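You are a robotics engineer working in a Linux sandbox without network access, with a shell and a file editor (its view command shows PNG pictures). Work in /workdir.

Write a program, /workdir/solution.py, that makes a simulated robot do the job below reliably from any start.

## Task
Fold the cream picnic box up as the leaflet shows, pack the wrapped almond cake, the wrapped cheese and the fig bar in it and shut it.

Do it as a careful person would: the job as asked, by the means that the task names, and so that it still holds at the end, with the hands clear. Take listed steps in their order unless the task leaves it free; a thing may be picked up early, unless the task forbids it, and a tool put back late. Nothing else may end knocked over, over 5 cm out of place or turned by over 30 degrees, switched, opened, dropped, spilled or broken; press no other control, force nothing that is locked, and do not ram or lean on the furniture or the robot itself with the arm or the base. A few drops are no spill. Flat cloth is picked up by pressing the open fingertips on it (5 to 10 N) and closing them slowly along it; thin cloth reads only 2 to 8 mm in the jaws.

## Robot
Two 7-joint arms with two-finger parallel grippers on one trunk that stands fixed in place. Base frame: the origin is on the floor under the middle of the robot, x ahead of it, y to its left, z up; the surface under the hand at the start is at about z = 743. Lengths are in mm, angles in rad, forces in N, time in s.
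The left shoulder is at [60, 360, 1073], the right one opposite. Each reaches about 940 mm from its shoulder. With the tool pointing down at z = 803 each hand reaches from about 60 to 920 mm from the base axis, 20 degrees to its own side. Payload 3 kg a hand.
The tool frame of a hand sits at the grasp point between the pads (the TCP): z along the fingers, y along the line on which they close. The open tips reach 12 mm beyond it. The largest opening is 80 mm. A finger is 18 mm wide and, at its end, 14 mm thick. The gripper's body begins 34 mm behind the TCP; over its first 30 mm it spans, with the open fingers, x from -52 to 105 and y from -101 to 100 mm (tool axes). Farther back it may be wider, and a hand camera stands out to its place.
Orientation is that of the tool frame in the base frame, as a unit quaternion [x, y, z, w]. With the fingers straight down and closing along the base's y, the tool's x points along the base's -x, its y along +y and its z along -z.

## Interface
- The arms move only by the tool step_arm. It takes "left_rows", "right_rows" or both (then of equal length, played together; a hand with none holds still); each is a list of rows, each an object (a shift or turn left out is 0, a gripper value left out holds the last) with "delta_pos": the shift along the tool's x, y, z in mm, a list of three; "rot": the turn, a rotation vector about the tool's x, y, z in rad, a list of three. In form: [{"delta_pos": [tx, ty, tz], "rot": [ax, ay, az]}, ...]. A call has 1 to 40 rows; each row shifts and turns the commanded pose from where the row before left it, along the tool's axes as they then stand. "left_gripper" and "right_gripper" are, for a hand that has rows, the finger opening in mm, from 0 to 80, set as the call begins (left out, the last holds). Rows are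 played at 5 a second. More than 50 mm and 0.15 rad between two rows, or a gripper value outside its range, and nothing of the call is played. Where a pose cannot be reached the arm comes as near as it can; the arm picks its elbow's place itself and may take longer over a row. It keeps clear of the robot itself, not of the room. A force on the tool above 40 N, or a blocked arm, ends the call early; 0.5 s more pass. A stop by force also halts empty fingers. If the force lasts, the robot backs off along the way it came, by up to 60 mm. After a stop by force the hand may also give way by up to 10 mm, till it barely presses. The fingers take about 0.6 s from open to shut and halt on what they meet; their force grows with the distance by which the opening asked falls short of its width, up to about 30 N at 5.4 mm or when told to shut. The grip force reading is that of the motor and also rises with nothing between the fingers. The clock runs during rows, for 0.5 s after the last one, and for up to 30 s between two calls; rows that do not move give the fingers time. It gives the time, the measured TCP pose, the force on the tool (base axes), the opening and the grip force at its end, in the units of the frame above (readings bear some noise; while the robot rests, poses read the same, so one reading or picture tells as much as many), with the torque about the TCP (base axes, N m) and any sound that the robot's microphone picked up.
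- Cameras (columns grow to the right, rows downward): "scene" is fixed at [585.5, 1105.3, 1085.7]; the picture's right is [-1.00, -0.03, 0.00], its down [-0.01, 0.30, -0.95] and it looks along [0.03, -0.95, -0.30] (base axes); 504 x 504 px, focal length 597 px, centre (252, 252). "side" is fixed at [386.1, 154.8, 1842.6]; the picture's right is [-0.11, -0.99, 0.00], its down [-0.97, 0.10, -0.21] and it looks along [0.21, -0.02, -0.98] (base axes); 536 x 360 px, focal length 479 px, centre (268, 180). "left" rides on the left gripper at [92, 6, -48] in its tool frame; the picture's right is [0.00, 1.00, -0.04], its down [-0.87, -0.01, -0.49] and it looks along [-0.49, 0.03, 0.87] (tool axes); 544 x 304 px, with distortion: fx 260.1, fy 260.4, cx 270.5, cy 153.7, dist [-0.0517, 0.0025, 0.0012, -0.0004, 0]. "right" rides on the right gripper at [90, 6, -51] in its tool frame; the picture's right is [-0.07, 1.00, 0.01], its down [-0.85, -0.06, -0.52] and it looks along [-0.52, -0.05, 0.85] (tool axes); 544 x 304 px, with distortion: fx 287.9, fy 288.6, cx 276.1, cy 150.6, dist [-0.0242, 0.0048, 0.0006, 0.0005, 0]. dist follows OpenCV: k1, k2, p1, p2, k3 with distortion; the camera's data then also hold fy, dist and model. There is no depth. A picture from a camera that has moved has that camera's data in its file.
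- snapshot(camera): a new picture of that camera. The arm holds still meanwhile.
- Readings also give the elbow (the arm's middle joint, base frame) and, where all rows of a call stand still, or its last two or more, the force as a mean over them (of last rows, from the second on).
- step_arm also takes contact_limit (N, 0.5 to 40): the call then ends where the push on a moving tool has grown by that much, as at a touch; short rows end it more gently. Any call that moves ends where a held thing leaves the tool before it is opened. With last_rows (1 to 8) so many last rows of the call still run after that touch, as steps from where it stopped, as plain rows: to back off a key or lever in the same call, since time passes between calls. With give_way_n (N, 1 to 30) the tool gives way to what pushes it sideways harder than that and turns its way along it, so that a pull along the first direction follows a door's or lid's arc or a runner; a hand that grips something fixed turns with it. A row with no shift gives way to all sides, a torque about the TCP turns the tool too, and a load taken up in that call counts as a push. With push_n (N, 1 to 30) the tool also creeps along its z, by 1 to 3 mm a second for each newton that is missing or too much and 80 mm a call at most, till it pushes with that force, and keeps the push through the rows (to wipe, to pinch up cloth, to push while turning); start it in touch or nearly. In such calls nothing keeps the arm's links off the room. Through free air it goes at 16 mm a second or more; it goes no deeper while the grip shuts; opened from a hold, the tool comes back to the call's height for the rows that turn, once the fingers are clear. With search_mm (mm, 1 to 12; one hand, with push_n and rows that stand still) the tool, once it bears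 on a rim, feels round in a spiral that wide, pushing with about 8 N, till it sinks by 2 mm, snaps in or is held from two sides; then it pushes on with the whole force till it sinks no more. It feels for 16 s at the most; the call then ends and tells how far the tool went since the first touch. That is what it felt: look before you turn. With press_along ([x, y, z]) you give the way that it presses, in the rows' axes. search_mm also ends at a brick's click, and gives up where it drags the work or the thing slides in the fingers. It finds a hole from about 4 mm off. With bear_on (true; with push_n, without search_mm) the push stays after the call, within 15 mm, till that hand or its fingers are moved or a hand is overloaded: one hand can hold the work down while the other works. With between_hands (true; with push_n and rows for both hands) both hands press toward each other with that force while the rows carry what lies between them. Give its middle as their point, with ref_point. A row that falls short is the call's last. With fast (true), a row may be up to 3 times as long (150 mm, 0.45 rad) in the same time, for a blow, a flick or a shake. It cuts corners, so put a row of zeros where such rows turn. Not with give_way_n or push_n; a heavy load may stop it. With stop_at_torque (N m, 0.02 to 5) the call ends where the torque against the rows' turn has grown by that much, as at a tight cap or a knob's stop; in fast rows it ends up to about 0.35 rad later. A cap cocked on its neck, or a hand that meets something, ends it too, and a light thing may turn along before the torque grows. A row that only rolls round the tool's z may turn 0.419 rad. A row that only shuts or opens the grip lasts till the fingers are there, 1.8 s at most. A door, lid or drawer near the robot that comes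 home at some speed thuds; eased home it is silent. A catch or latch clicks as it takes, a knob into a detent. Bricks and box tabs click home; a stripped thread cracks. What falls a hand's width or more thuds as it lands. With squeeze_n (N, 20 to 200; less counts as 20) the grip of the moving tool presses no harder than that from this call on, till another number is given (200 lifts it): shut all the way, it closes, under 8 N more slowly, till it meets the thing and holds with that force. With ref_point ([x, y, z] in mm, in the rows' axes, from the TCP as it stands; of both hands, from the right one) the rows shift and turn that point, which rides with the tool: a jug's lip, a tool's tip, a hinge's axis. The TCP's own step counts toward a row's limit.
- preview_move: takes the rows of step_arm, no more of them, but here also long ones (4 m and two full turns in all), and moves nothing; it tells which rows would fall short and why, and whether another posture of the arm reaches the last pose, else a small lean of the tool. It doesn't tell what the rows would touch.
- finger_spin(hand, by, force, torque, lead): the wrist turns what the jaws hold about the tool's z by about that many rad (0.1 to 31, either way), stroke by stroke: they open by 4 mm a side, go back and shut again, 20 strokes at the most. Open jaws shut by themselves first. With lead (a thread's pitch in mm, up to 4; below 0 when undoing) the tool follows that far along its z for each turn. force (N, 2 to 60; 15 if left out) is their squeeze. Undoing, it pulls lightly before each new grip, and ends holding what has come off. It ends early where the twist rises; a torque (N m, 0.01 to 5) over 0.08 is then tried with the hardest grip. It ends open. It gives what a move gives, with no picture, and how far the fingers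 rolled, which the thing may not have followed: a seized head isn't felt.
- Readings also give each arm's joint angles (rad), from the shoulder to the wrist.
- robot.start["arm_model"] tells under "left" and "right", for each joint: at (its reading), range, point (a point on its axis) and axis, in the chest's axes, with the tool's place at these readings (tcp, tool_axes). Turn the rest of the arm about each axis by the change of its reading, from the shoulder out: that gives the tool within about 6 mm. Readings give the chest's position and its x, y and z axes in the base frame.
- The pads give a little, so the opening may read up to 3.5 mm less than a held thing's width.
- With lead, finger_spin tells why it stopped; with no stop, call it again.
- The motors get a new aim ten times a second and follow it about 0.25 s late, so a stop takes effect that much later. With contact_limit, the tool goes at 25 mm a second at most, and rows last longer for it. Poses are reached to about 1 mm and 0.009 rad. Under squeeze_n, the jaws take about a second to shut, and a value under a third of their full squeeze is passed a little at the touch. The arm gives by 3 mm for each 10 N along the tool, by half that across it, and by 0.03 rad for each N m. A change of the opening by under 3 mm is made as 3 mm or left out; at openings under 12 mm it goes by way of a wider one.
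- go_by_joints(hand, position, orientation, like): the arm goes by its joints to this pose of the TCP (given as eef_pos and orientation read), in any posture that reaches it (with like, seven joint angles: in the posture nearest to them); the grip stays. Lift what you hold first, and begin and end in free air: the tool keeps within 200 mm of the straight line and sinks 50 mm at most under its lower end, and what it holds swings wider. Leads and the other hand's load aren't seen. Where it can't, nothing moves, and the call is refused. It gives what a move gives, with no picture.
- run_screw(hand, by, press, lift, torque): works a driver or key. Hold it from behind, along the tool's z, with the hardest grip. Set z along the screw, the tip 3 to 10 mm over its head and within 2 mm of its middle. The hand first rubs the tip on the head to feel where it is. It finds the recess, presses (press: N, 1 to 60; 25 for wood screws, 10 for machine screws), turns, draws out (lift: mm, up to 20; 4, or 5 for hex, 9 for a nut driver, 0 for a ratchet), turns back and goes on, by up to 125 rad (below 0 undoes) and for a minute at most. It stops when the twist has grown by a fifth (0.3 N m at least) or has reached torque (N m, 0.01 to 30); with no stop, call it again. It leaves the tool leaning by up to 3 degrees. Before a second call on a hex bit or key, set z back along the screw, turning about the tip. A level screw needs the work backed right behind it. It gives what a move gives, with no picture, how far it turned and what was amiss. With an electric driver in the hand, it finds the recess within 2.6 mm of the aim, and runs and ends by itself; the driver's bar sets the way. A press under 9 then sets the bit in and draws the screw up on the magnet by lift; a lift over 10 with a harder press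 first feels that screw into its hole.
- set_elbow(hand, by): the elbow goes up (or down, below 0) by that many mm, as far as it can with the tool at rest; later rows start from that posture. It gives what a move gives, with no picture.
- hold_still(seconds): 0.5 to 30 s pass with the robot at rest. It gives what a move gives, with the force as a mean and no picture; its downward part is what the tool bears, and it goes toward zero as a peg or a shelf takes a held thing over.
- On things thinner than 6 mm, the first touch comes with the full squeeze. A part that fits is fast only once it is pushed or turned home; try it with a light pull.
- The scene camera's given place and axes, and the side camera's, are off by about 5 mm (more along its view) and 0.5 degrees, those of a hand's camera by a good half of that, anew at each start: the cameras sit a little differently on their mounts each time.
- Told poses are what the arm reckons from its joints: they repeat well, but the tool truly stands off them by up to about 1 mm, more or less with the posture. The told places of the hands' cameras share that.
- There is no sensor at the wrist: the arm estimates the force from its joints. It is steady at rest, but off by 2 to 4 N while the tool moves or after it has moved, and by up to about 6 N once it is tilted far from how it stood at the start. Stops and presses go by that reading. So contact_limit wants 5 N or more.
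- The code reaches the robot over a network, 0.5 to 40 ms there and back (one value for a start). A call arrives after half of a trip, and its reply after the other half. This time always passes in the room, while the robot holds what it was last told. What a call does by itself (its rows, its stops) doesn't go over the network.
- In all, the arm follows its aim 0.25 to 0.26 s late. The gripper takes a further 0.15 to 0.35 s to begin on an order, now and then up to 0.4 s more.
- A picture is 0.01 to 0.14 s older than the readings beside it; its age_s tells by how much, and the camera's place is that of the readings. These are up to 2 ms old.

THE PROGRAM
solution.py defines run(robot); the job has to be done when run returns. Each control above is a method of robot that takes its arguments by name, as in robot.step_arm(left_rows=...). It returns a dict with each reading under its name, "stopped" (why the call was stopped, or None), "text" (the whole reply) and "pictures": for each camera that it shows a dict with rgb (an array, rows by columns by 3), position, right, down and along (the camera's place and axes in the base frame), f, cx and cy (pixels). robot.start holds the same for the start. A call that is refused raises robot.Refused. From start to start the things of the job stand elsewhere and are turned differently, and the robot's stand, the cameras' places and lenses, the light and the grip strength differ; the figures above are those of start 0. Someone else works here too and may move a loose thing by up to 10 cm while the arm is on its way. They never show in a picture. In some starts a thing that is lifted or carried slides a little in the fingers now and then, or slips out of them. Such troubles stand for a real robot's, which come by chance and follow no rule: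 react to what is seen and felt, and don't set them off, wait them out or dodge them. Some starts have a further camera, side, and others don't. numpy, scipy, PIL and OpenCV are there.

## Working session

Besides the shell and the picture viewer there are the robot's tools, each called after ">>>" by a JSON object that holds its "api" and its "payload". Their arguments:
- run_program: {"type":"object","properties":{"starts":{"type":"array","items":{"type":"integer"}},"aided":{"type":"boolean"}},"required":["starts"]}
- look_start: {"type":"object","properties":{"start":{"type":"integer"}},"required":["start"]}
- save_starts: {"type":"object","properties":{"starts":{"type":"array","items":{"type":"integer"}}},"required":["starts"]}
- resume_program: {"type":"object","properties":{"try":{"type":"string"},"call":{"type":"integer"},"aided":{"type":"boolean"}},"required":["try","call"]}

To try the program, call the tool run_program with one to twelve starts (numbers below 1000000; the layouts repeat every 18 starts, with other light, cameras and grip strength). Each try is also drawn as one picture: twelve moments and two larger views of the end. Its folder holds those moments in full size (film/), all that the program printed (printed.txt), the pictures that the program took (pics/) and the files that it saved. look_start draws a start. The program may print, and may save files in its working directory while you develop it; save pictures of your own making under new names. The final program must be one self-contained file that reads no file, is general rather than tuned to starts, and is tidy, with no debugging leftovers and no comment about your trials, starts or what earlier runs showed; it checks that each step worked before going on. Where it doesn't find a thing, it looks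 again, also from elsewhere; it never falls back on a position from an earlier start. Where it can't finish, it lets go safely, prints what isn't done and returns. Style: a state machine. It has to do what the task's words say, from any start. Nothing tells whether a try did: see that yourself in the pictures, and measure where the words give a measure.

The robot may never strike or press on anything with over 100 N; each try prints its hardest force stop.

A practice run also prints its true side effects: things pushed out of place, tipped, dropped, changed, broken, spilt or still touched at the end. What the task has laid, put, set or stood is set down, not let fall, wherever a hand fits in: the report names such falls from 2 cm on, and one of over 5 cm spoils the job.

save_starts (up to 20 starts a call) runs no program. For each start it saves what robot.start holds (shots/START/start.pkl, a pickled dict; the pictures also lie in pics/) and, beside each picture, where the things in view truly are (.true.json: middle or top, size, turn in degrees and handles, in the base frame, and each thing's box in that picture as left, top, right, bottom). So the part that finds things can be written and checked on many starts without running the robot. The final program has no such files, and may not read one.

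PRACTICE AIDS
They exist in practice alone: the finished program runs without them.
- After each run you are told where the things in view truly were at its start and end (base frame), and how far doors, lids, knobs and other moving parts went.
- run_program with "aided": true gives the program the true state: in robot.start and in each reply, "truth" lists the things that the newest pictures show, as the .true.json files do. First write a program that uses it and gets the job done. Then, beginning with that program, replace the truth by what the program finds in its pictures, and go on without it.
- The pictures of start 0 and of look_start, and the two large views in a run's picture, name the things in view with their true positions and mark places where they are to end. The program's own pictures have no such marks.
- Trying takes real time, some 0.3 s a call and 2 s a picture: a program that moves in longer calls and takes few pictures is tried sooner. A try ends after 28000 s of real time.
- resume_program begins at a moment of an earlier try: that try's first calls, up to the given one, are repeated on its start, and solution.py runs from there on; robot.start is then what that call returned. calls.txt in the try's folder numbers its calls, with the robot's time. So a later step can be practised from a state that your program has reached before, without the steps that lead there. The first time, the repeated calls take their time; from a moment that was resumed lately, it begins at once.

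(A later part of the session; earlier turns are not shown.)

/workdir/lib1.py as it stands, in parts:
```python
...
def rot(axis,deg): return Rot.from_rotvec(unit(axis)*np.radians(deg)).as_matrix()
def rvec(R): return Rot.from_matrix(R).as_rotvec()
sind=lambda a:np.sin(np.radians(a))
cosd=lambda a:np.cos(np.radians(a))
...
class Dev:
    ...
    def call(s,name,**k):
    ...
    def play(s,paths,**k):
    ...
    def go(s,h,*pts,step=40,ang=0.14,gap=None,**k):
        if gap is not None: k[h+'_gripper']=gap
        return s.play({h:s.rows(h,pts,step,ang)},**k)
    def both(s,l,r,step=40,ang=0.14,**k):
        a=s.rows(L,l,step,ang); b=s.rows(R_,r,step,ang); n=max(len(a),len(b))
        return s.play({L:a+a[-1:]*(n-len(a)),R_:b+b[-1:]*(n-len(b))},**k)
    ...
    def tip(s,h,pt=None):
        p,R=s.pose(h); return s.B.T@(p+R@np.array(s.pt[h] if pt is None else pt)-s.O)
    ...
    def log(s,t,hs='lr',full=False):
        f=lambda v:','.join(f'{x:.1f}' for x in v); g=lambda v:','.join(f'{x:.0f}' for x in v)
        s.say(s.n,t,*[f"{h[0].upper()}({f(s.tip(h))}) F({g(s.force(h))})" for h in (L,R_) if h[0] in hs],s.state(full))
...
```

```bash
cd /workdir && cat s3.py && cat e1.py && cat f1.py && cat f2.py && cat b.py l.sh e.sh && ls runs | tail -5 && ls runs/038_start12 runs/038_start12/film
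```

```text
CM=np.array([[.527,0,.12],[0,.5,0],[.12,0,.45]])
def sides(A,stage=0):
    P=A.P; A.pt={L:(8.6,0,12),R_:(-8.6,0,12)}; z0={L:-.3,R_:.8}
    def Q(h,x,z,t=0,yaw=0,roll=0,fy=0,up=0,N=0,V=0):
        sg=1 if h==L else -1; d=CM@(-sg*N,0,-V)
        return P(sg*x+d[0],fy,z+z0[h]+d[2],rot(Z,sg*yaw)@rot(Y,sg*t)@rot(X,roll),(sg*8.6,fy,12-up))
    def sym(*pts,**k): A.both([Q(L,*p) for p in pts],[Q(R_,*p) for p in pts],**k)
    def arc(a,up,t,rest=0,extra=5):
        x=96.5+51.5*cosd(a)+1.5*sind(a); z=1.5+51.5*sind(a)-1.5*cosd(a)
        return (x,z,t,0,0,0,up,min(24,min(330,15*(a-rest))/(z-1.5)+extra*cosd(a)),extra*sind(a))
    if stage<1:
        z0={L:0,R_:0}
        A.go(L,Q(L,156,160),Q(L,156,60),gap=80); A.go(R_,Q(R_,180,120),Q(R_,156,60),gap=80)
        sym((153,25,-2.5),(153,12,-2.5),(153,5,-2.5)); sym((153,-2,-2.5),step=2); A.log('table')
        for h in z0: z0[h]=A.tip(h)[2]
        sym((153,0.5,-2.5),(148,0.5,-2.5),(147.5,0.9,-2.5,0,0,0,0,6),step=1.5); A.log('edge')
        hold=(147.5,6,-2.5,0,0,0,0,6)
        sym(hold,step=1.5); A.log('lift')
        O,B=A.O.copy(),A.B; w=np.degrees(rvec(B)[2]); n=int(max(np.linalg.norm(O[:2]-(530,240))/10,abs(w-5)/2))+1; l=[];r=[]
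        for u in np.linspace(0,1,n+1)[1:]:
            A.O[:2]=O[:2]+u*((530,240)-O[:2]); A.B=rot(Z,w+u*(5-w)); l.append(Q(L,*hold)); r.append(Q(R_,*hold))
        A.play({L:l,R_:r}); A.log('carried')
        sym((147.5,6,-2.5,3,0,42,0,7),(147.5,28,-2.5,3,15,42,0,7),(147.5,28,-2.5,0,15,42,0,7),(147.5,20,-2.5,-3,15,-42,14,8),
            (147.5,28,-2.5,-3,-7,-42,14,8),(147.5,28,-2.5,0,-7,-42,14,8),(147.5,20,-8,0,0,0,12,9),step=4,ang=.04); A.log('level')
    if stage<2:
        sym((147.5,16,-8,0,0,0,12,16),arc(18,12,-8),step=1.5); A.log('buckle')
        for b in (30,46,62):
            sym(*[arc(a,12,min(0,-8+(a-20)/3)) for a in range(b-12,b+1,3)]); A.log(f'arc{b}')
    def path(a,f=1,up=13):
        r=51.5 if a<=90 else 51.5-up; F=f*300/r
        x=96.5+r*cosd(a)+1.5*sind(a); z=1.5+r*sind(a)-1.5*cosd(a)
        if a<=90: return (x,z,0,0,0,0,up,F/sind(a)+2*f*cosd(a),2*f)
        return (x,z,min(18,(a-90)*.8),0,0,0,0,F*sind(a)+2*f*cosd(a),-F*cosd(a)+2*f*sind(a))
    top=130
    for T in (5,10,20,30,30):
        A.call('hold_still',seconds=T); A.log(f"held{T} t={A.last['t']}")
        sym(*[path(a,max(0,1-(top-a)/35)) for a in np.linspace(top,62,9)]); A.log(f"rel t={A.last['t']}",'')
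        rest=min(A.ang('L'),A.ang('R'))
        if rest>88: break
        sym(*[path(a,np.clip((a-rest)/50,0,1)) for a in np.linspace(66,top,9)]); A.log(f"over t={A.last['t']}")
    A.call('hold_still',seconds=30); A.log('waited','',True)
def main(A,P):
    sides(A,3)
LEAN=10
def wall_grip(A,sg,y,w,back=0,r=27,lift=0):
    Rw=rot(Y,sg*LEAN); p=np.array([sg*96.5,y,1.5+lift])+Rw@(0,0,r)
    return A.P(*p,Rw@rot(X,-back)@rot(Z,w))
def pinch(A,h,sg,y,w,back):
    A.go(h,wall_grip(A,sg,y,w,back,110),gap=40); A.go(h,wall_grip(A,sg,y,w,back),step=15); A.grip(h,0); A.log('pinch',h[0])
def unpinch(A,h):
    A.grip(h,40); p,R=A.cmd[h]; A.go(h,(p-R[:,2]*40,R),(p-R[:,2]*40+Z*60,R),step=20)
def ear(A,h,sx,sy,w,tops=(125,)):
    R=rot(X,-sy*10)@rot(Z,w)
    def Q(a,dz=0,s=36,rad=15):
        p=np.array([sx*96.5,sy*98,1.5])+rot(Y,sx*LEAN)@(sx*(-s*sind(a)+rad*cosd(a)),sy*(s*cosd(a)+rad*sind(a)),36)
        return A.P(p[0],p[1],30+dz,R)
    A.go(h,Q(-25,60),gap=0); A.go(h,Q(-25),step=20); a0=-25
    for top in tops:
        A.go(h,*[Q(a) for a in np.arange(top,a0,-8)[::-1]]); A.call('hold_still',seconds=2); A.log(f'ear{top}'); a0=top
    A.go(h,*[Q(a) for a in np.linspace(top,50,7)],Q(50,70),step=20); A.log('rel','')
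def ears(A):
    P=A.P; A.pt={L:TIP,R_:TIP}
    A.both([A.off(L,(15,0,0)),P(150,130,130)],[A.off(R_,(-15,0,0)),P(-140,-60,130)])
    pinch(A,R_,-1,-60,90,-10)
    ear(A,L,1,1,-90,(120,135,145,155,165)); ear(A,L,-1,1,-90)
    unpinch(A,R_); A.go(R_,P(-120,-150,130,rot(Z,90)))
    pinch(A,L,1,60,-90,15)
    ear(A,R_,-1,-1,90); ear(A,R_,1,-1,90)
def main(A,P):
    ears(A)
def wall_grip(A,sg,y,w,back=0,r=27,lift=0,lean=10):
    Rw=rot(Y,sg*lean); p=np.array([sg*96.5,y,1.5+lift])+Rw@(0,0,r)
    return A.P(*p,Rw@rot(X,-back)@rot(Z,w))
def front(A,x=55):
    P=A.P; A.pt={L:TIP,R_:(0,-40,12)}
    G=lambda lift,lean=10:wall_grip(A,1,60,-90,15,27,lift,lean)
    def pad(y,z,t,up=16): return P(x,y,z,rot(X,t),(0,-40,12-up))
    A.go(R_,P(x,-170,130,rot(Z,45)),pad(-230,100,25),gap=80)
    A.go(L,G(32),step=6)
    A.go(R_,pad(-230,26,25),step=15); A.go(R_,pad(-211,26,25),step=5); A.log('under')
    arc=lambda a,r=107:pad(-101.6-r*cosd(a)-1.5*sind(a),1.5+r*sind(a)-1.5*cosd(a),25)
    A.both([G(l) for l in np.linspace(32,0,8)],[arc(a,109) for a in np.linspace(14,22,8)])
    A.go(R_,*[arc(a) for a in range(25,98,4)]); A.log('arc97'); A.call('hold_still',seconds=3)
    A.go(R_,*[arc(a,108) for a in range(90,45,-6)],pad(-185,80,25)); A.log('rel','')
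    A.go(R_,pad(-185,150,15))
def roll(A):
    P=A.P; G=lambda lift,lean=10:wall_grip(A,1,60,-90,15,27,lift,lean)
    A.pt[R_]=(-8.6,-40,12)
    def S(xo,y,z,t): return P(xo+69.3*cosd(t),y,z,rot(Z,60)@rot(X,-t),(-8.6,-40,12))
    A.both([G(0,1)],[S(-128,-200,150,20),S(-128,-200,70,20)],step=25)
    A.go(R_,*[S(-128,-108-109*cosd(a),109*sind(a)-14,np.interp(a,(50,80),(20,37))) for a in range(50,96,5)]); A.log('up')
    A.go(R_,S(-98.8,-100,95,37),step=5); A.log('wall')
    def over(a,r):
        z=52.4+r*cosd(a)+1.5*sind(a)
        return S(-98.8,-101.6+r*sind(a)-1.5*cosd(a),z,max(10,np.degrees(np.arcsin((z-46)/80))))
    for b in (35,65,95):
        A.go(R_,*[over(a,np.interp(a,(60,95),(43,54))) for a in range(b-24,b+1,6)]); A.log(f'over{b}')
    A.pt[R_]=(0,-46.5,12)
    def C(x,y,z,w,t=0): return P(x,y,z,rot(Z,w)@rot(X,-t),(0,-46.5,12))
    A.go(R_,C(-32,-54,42,60,5),C(-36,-56,34,60),step=4); A.log('down')
    A.go(R_,C(-52,-56,34,75),C(-52,-56,34,150),C(-52,-59,34,180),step=4); A.log('swung')
    A.pt[R_]=TIP; Q=lambda y,z:P(-52,y,z,rot(Z,180))
    A.go(R_,Q(-98.2,30),step=3,gap=50); A.go(R_,Q(-98.2,20),step=4); A.log('gap50')
    for g in (25,14,9):
        A.grip(R_,g); A.log(f"gap{g} {A.last['right_finger_gap']}")
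    A.call('hold_still',seconds=3); A.grip(R_,50); A.log('open','',True)
def main(A,P):
    front(A); roll(A)
def wall_grip(A,sg,y,w,back=0,r=27,lift=0,lean=10):
    Rw=rot(Y,sg*lean); p=np.array([sg*96.5,y,1.5+lift])+Rw@(0,0,r)
    return A.P(*p,Rw@rot(X,-back)@rot(Z,w))
def roll(A,w=40):
    P=A.P; G=lambda lift,lean=10:wall_grip(A,1,60,-90,15,27,lift,lean)
    A.pt[R_]=(-8.6,-40,12)
    def S(xo,y,z,t): return P(xo+80*sind(w)*cosd(t),y,z,rot(Z,w)@rot(X,-t),(-8.6,-40,12))
    A.both([G(0,1)],[S(-128,-205,150,20),S(-128,-205,70,20)],step=25)
    A.go(R_,*[S(-128,-110-109*cosd(a),109*sind(a)-14,np.interp(a,(50,80),(20,37))) for a in range(50,91,5)],S(-128,-106,95,37)); A.log('up')
    A.go(R_,S(-99,-104,95,37),step=5); A.log('wall')
    def over(a,r):
        z=52.4+r*cosd(a)+1.5*sind(a)
        return S(-99.3,-101.6+r*sind(a)-1.5*cosd(a),z,max(2,np.degrees(np.arcsin((z-46)/80))))
    A.go(R_,*[over(a,np.interp(a,(50,95),(43,55))) for a in range(6,103,6)]); A.log('over')
    A.pt[R_]=(0,-46.5,12); p,R=A.cmd[R_]; x,y,z=A.B.T@(p+R@A.pt[R_]-A.O)
    def C(w,g=80,y=y,z=z): return P(x,y,z,rot(Z,w),(0,-g/2-6.5,12))
    A.go(R_,C(110)); A.log('half'); A.go(R_,C(180)); A.log('swung')
    for g in np.linspace(80,y-6.5+104.5,7)[1:]:
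        A.go(R_,C(180,g),gap=g)
    A.log(f'gap{g:.1f}'); yc=y-6.5-g/2
    A.pt[R_]=TIP; A.strict=False
    def Q(y,z,t): return P(x,y,z,rot(X,t)@rot(Z,180))
    A.go(R_,Q(yc-2,32,-6),step=3); A.log('down')
    A.go(R_,Q(-94,24,-10),gap=30); A.go(R_,Q(-96,17,-12),step=3); A.log('gap30')
    A.go(R_,*[Q(-99,17,-12)]*3,gap=0); A.log(f"gap {A.last['right_finger_gap']}")
    for y,z,t in ((-98,17.5,-8),(-97,18,-4),(-97,18.5,0),(-97,19,5),(-97,19,9),(-98,18,0),(-100,17,-5),(-98,17,0)):
        A.go(R_,Q(y,z,t),ang=.02,gap=0); A.log(f"t{t} {A.last['right_finger_gap']}")
    A.call('hold_still',seconds=3); A.grip(R_,70); A.log('open','',True)
    A.go(R_,Q(-98.2,90,0),step=8); A.log('up','')
def main(A,P):
    roll(A)
import sys,pickle,glob,numpy as np
# b.py files... [@try:call]
src=[a for a in sys.argv[1:] if a[0]!='@']; res=None
for a in sys.argv[1:]:
    if a[0]=='@':
        t,c=a[1:].split(':'); d=glob.glob(f'runs/{int(t):03d}_*')[0]
        e=[e for e in pickle.load(open(d+'/trace.pkl','rb')) if e['n']==int(c)][0]
        res=dict(n=e['n'],cmd={h:(p.tolist(),R.tolist()) for h,(p,R) in e['cmd'].items()},O=e['O'].tolist(),B=e['B'].tolist()); print(d)
open('solution.py','w').write(f'RESUME={res!r}\n'+''.join(open(f).read() for f in ['lib1.py']+src))
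cd /workdir; date; d=$(ls -d runs/* | tail -1); echo $d; cut -c1-420 $d/log.txt
cd /workdir; d=$(ls -d runs/* | tail -${1:-1} | head -1); python3 -c "
from PIL import Image
im=Image.open('$d/film.png'); im.crop((0,600,1280,1000)).save('v/e.png')"
034_start12
035_start12
036_start12
037_start12
038_start12
runs/038_start12:
calls.txt
film
film.png
log.txt
printed.txt
solution.py
trace.pkl

runs/038_start12/film:
00_158s.png
01_171s.png
02_180s.png
03_180s.png
04_191s.png
05_204s.png
06_215s.png
07_229s.png
08_241s.png
09_241s.png
10_255s.png
11_266s.png
```

View /workdir/runs/038_start12/film.png

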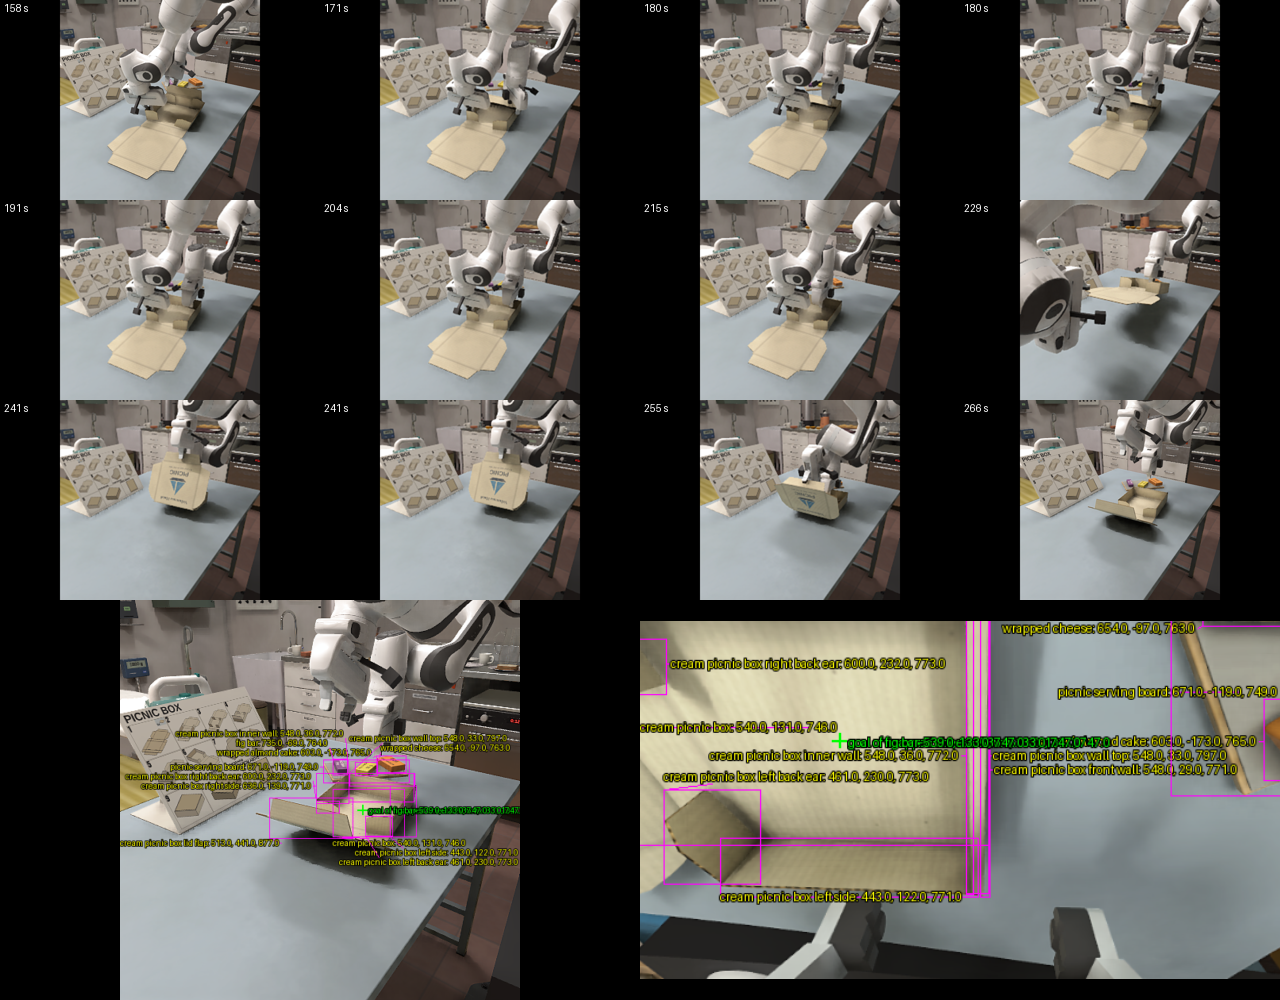

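```bash
cd /workdir && cat runs/038_start12/log.txt && cat runs/032_start12/log.txt && cat runs/037_start12/log.txt
```

```text
96 palm7 R(0.5,-97.2,9.3) F(-2,-1,3) L=89 R=89 LF=90 RF=90 LB=74 RB=94 F=90 T=80 I=100 box=[530,242,745]/5/0
  TEXT 97 heard: click, click
97 palm4 R(0.6,-97.0,9.2) F(-2,-1,9) T=81 I=98
98 palm2 R(0.7,-96.1,9.2) F(-4,-2,12) LF=91
101 pinch R(0.3,-98.0,19.9) F(-1,-1,-2) LF=90 I=99 box=[530,241,745]/5/0
104 lifted R(0.0,-215.0,69.7) F(0,1,-2) box=[540,125,829]/5/20
106 flap 2.9 L(-0.4,230.8,191.6) F(1,2,5) R(0.0,-215.0,69.8) F(0,-1,-2) Lid=-2 Fl=-1
107 level L(-0.6,233.7,104.0) F(3,4,6) R(0.4,-208.0,20.3) F(1,-2,1) Lid=11 Fl=1 box=[540,131,747]/5/1
108 B55 L(-0.6,105.7,236.9) F(1,2,1) R(0.3,-207.1,21.3) F(-1,-1,1) Lid=55 Fl=-5 box=[539,134,755]/5/5
  TEXT 109 left hand out of reach, approached as far as the arm can: row 10 (row 10: the arm would meet the other arm; short by 19.0 mm and 0.07 rad)
109 B90 L(0.2,-54.0,259.2) F(-1,2,-6) R(0.5,-208.6,20.8) F(-1,-4,2) T=82 I=98 Lid=90 Fl=-12 box=[539,134,768]/5/12
111 B45 L(0.9,147.9,209.6) F(3,-0,3) R(0.2,-207.5,20.8) F(-0,-0,1) T=80 I=100 Lid=51 Fl=-6 box=[540,133,753]/5/4
112 Fl105 L(0.6,120.7,201.7) F(-2,-7,-9) R(0.3,-207.2,20.7) F(-0,2,-1) Lid=50 Fl=98 box=[539,133,754]/5/4
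115 open I=101 Lid=37 Fl=53 box=[539,132,746]/5/0
118 free L=89 R=89 LF=90 RF=90 LB=74 RB=94 F=90 T=79 I=100 Fl=53 box=[540,131,746]/5/0
23 pinch R(-100.3,-59.9,29.0) F(-0,-0,0) L=79 R=78 box=[531,243,745]/5/0
27 ear120 L(63.7,93.6,29.9) F(1,2,2) R(-100.4,-60.2,29.1) F(-1,-2,-1) L=80 R=80 RB=121 box=[531,241,745]/5/0
29 ear135 L(66.3,83.3,30.2) F(-0,2,3) R(-100.2,-60.6,29.0) F(-0,-2,-2) R=78 RB=137
31 ear145 L(69.8,77.1,29.7) F(-0,2,4) R(-100.1,-60.5,29.0) F(0,-1,-2) R=76 RB=146
33 ear155 L(74.1,71.7,29.8) F(1,-1,2) R(-100.2,-60.4,29.0) F(-0,-2,-2) R=74 RB=154
35 ear165 L(78.3,66.9,29.9) F(-1,1,3) R(-100.1,-60.3,29.0) F(0,-1,-2) R=72 RB=161
36 rel RB=95 box=[530,242,745]/5/0
40 ear125 L(-66.3,89.7,30.1) F(1,1,2) R(-100.2,-60.5,29.1) F(0,-2,-0) LB=134 box=[531,242,745]/5/0
41 rel LB=74 box=[530,242,745]/5/0
47 pinch L(99.8,60.5,28.9) F(1,-1,5) L=78 R=80 box=[528,242,745]/5/0
51 ear125 L(100.0,61.0,28.9) F(-0,1,4) R(-64.2,-90.7,31.0) F(0,-2,1) L=82 LF=120 box=[528,243,745]/5/0
52 rel L=77 LF=66
56 ear125 L(100.1,61.2,28.6) F(-0,1,6) R(65.6,-90.1,31.3) F(0,-4,-0) RF=127
57 rel RF=70 box=[529,242,745]/5/0
68 up L(96.2,60.9,29.4) F(-1,2,2) R(-86.9,-105.8,95.6) F(1,-2,3) L=70 R=88 LF=86 RF=89 LB=74 RB=95 F=82 T=8 I=7 box=[527,244,745]/4/0
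69 wall L(96.9,61.0,29.2) F(3,2,2) R(-57.7,-103.7,95.6) F(-3,-3,-1) L=88 R=89 LF=89 RF=90 F=88 T=5 I=5 box=[530,242,745]/5/0
70 over L(96.4,61.1,29.2) F(0,1,4) R(-47.3,-47.3,47.7) F(-2,-4,7) L=91 LF=90 F=90 T=91 I=12 box=[529,244,745]/4/0
71 half L(96.5,59.7,29.3) F(-2,-0,4) R(-48.9,-56.0,46.7) F(1,2,2) L=90 R=90 T=95 I=9 box=[531,240,745]/6/0
72 swung L(96.7,59.9,29.3) F(-2,-0,3) R(-49.8,-55.7,45.7) F(-2,2,3) F=89 box=[532,240,745]/6/0
78 gap40.0 L(96.8,60.7,29.1) F(1,1,3) R(-49.6,-38.0,45.2) F(0,-3,3) F=88 T=97 I=11 box=[532,241,745]/6/0
79 down L(96.7,60.7,29.1) F(1,2,4) R(-49.1,-85.7,36.2) F(0,-2,8) I=28 box=[531,241,745]/6/0
81 gap30 L(96.5,60.1,29.2) F(-0,-2,5) R(-50.2,-93.6,18.9) F(1,1,4) F=89 I=61
82 gap 12.0 L(97.6,61.7,29.2) F(2,1,5) R(-49.9,-98.6,19.9) F(-4,-3,4) L=88 R=89 RB=94 F=90 T=70 I=110 box=[532,242,745]/6/0
83 t-8 10.6 L(97.5,61.7,29.2) F(1,1,6) R(-50.5,-97.6,19.6) F(-1,-3,3) box=[531,243,745]/5/0
84 t-4 9.7 L(97.2,61.5,29.2) F(2,2,6) R(-51.4,-96.7,19.2) F(-3,-1,1) 
85 t0 9.1 L(97.3,61.4,29.0) F(1,2,6) R(-50.7,-97.3,19.5) F(-3,-2,-1) T=68 I=112 box=[531,242,745]/5/0
86 t5 9.9 L(97.2,61.0,29.5) F(1,2,8) R(-50.4,-96.6,19.4) F(-2,-1,-0) T=66 I=114 box=[531,242,745]/6/0
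87 t9 10.8 L(96.8,60.2,29.7) F(-0,0,7) R(-50.7,-97.1,19.7) F(-2,1,-1) T=65 I=115 box=[531,241,745]/6/0
88 t0 9.3 L(97.2,61.1,29.1) F(1,0,4) R(-50.3,-97.9,19.4) F(-2,-2,-1) L=89 T=75 I=105 box=[531,242,745]/6/0
89 t-5 9.7 L(97.0,60.3,28.9) F(0,0,4) R(-50.6,-99.3,18.7) F(-2,0,2) T=79 I=101 box=[531,241,745]/6/0
90 t0 9.3 L(97.1,60.8,28.9) F(2,-0,4) R(-50.7,-98.1,18.9) F(-3,-2,3) T=76 I=104
92 open L=89 R=89 LF=90 RF=90 LB=74 RB=94 F=90 T=76 I=103 box=[530,241,745]/5/0
93 up 
```

```bash
cd /workdir && cat > s4.py <<'EOF'
CM=np.array([[.527,0,.12],[0,.5,0],[.12,0,.45]])
def sides(A,home=(530,250),hy=5):
    P=A.P; A.pt={L:(8.6,0,12),R_:(-8.6,0,12)}; z0={L:0,R_:0}
    def Q(h,x,z,t=0,yaw=0,roll=0,fy=0,up=0,N=0,V=0):
        sg=1 if h==L else -1; d=CM@(-sg*N,0,-V)
        return P(sg*x+d[0],fy,z+z0[h]+d[2],rot(Z,sg*yaw)@rot(Y,sg*t)@rot(X,roll),(sg*8.6,fy,12-up))
    def sym(*pts,**k): A.both([Q(L,*p) for p in pts],[Q(R_,*p) for p in pts],**k)
    def arc(a,up,t,rest=0,extra=5):
        x=96.5+51.5*cosd(a)+1.5*sind(a); z=1.5+51.5*sind(a)-1.5*cosd(a)
        return (x,z,t,0,0,0,up,min(24,min(330,15*(a-rest))/(z-1.5)+extra*cosd(a)),extra*sind(a))
    A.go(L,Q(L,156,160),Q(L,156,60),gap=80); A.go(R_,Q(R_,180,120),Q(R_,156,60),gap=80)
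    sym((153,25,-2.5),(153,12,-2.5),(153,5,-2.5)); sym((153,-2,-2.5),step=2); A.log('table')
    for h in z0: z0[h]=A.tip(h)[2]
    sym((153,0.5,-2.5),(148,0.5,-2.5),(147.5,0.9,-2.5,0,0,0,0,6),step=1.5)
    hold=(147.5,6,-2.5,0,0,0,0,6)
    sym(hold,step=1.5); A.log('lift')
    O,B=A.O.copy(),A.B; w=np.degrees(rvec(B)[2]); n=int(max(np.linalg.norm(O[:2]-home)/10,abs(w-hy)/2))+1; l=[];r=[]
    for u in np.linspace(0,1,n+1)[1:]:
        A.O[:2]=O[:2]+u*(home-O[:2]); A.B=rot(Z,w+u*(hy-w)); l.append(Q(L,*hold)); r.append(Q(R_,*hold))
    A.play({L:l,R_:r}); A.log('carried')
    sym((147.5,6,-2.5,3,0,42,0,7),(147.5,28,-2.5,3,15,42,0,7),(147.5,28,-2.5,0,15,42,0,7),(147.5,20,-2.5,-3,15,-42,14,8),
        (147.5,28,-2.5,-3,-7,-42,14,8),(147.5,28,-2.5,0,-7,-42,14,8),(147.5,20,-8,0,0,0,12,9),step=4,ang=.04); A.log('level')
    sym((147.5,16,-8,0,0,0,12,16),arc(18,12,-8),step=1.5); A.log('buckle')
    sym(*[arc(a,12,min(0,-8+(a-20)/3)) for a in range(20,63,3)]); A.log('arc')
    def path(a,f=1,up=13):
        r=51.5 if a<=90 else 51.5-up; F=f*300/r
        x=96.5+r*cosd(a)+1.5*sind(a); z=1.5+r*sind(a)-1.5*cosd(a)
        if a<=90: return (x,z,0,0,0,0,up,F/sind(a)+2*f*cosd(a),2*f)
        return (x,z,min(18,(a-90)*.8),0,0,0,0,F*sind(a)+2*f*cosd(a),-F*cosd(a)+2*f*sind(a))
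    top=130
    sym(*[path(a) for a in range(66,top+1,4)]); A.call('hold_still',seconds=4); A.log('held')
    sym(*[path(a,max(0,1-(top-a)/35)) for a in np.linspace(top,62,9)]); A.log(f"rel t={A.last['t']}",'')
def main(A,P):
    sides(A)
EOF
python3 b.py s4.py
```

```text
(no output)
```

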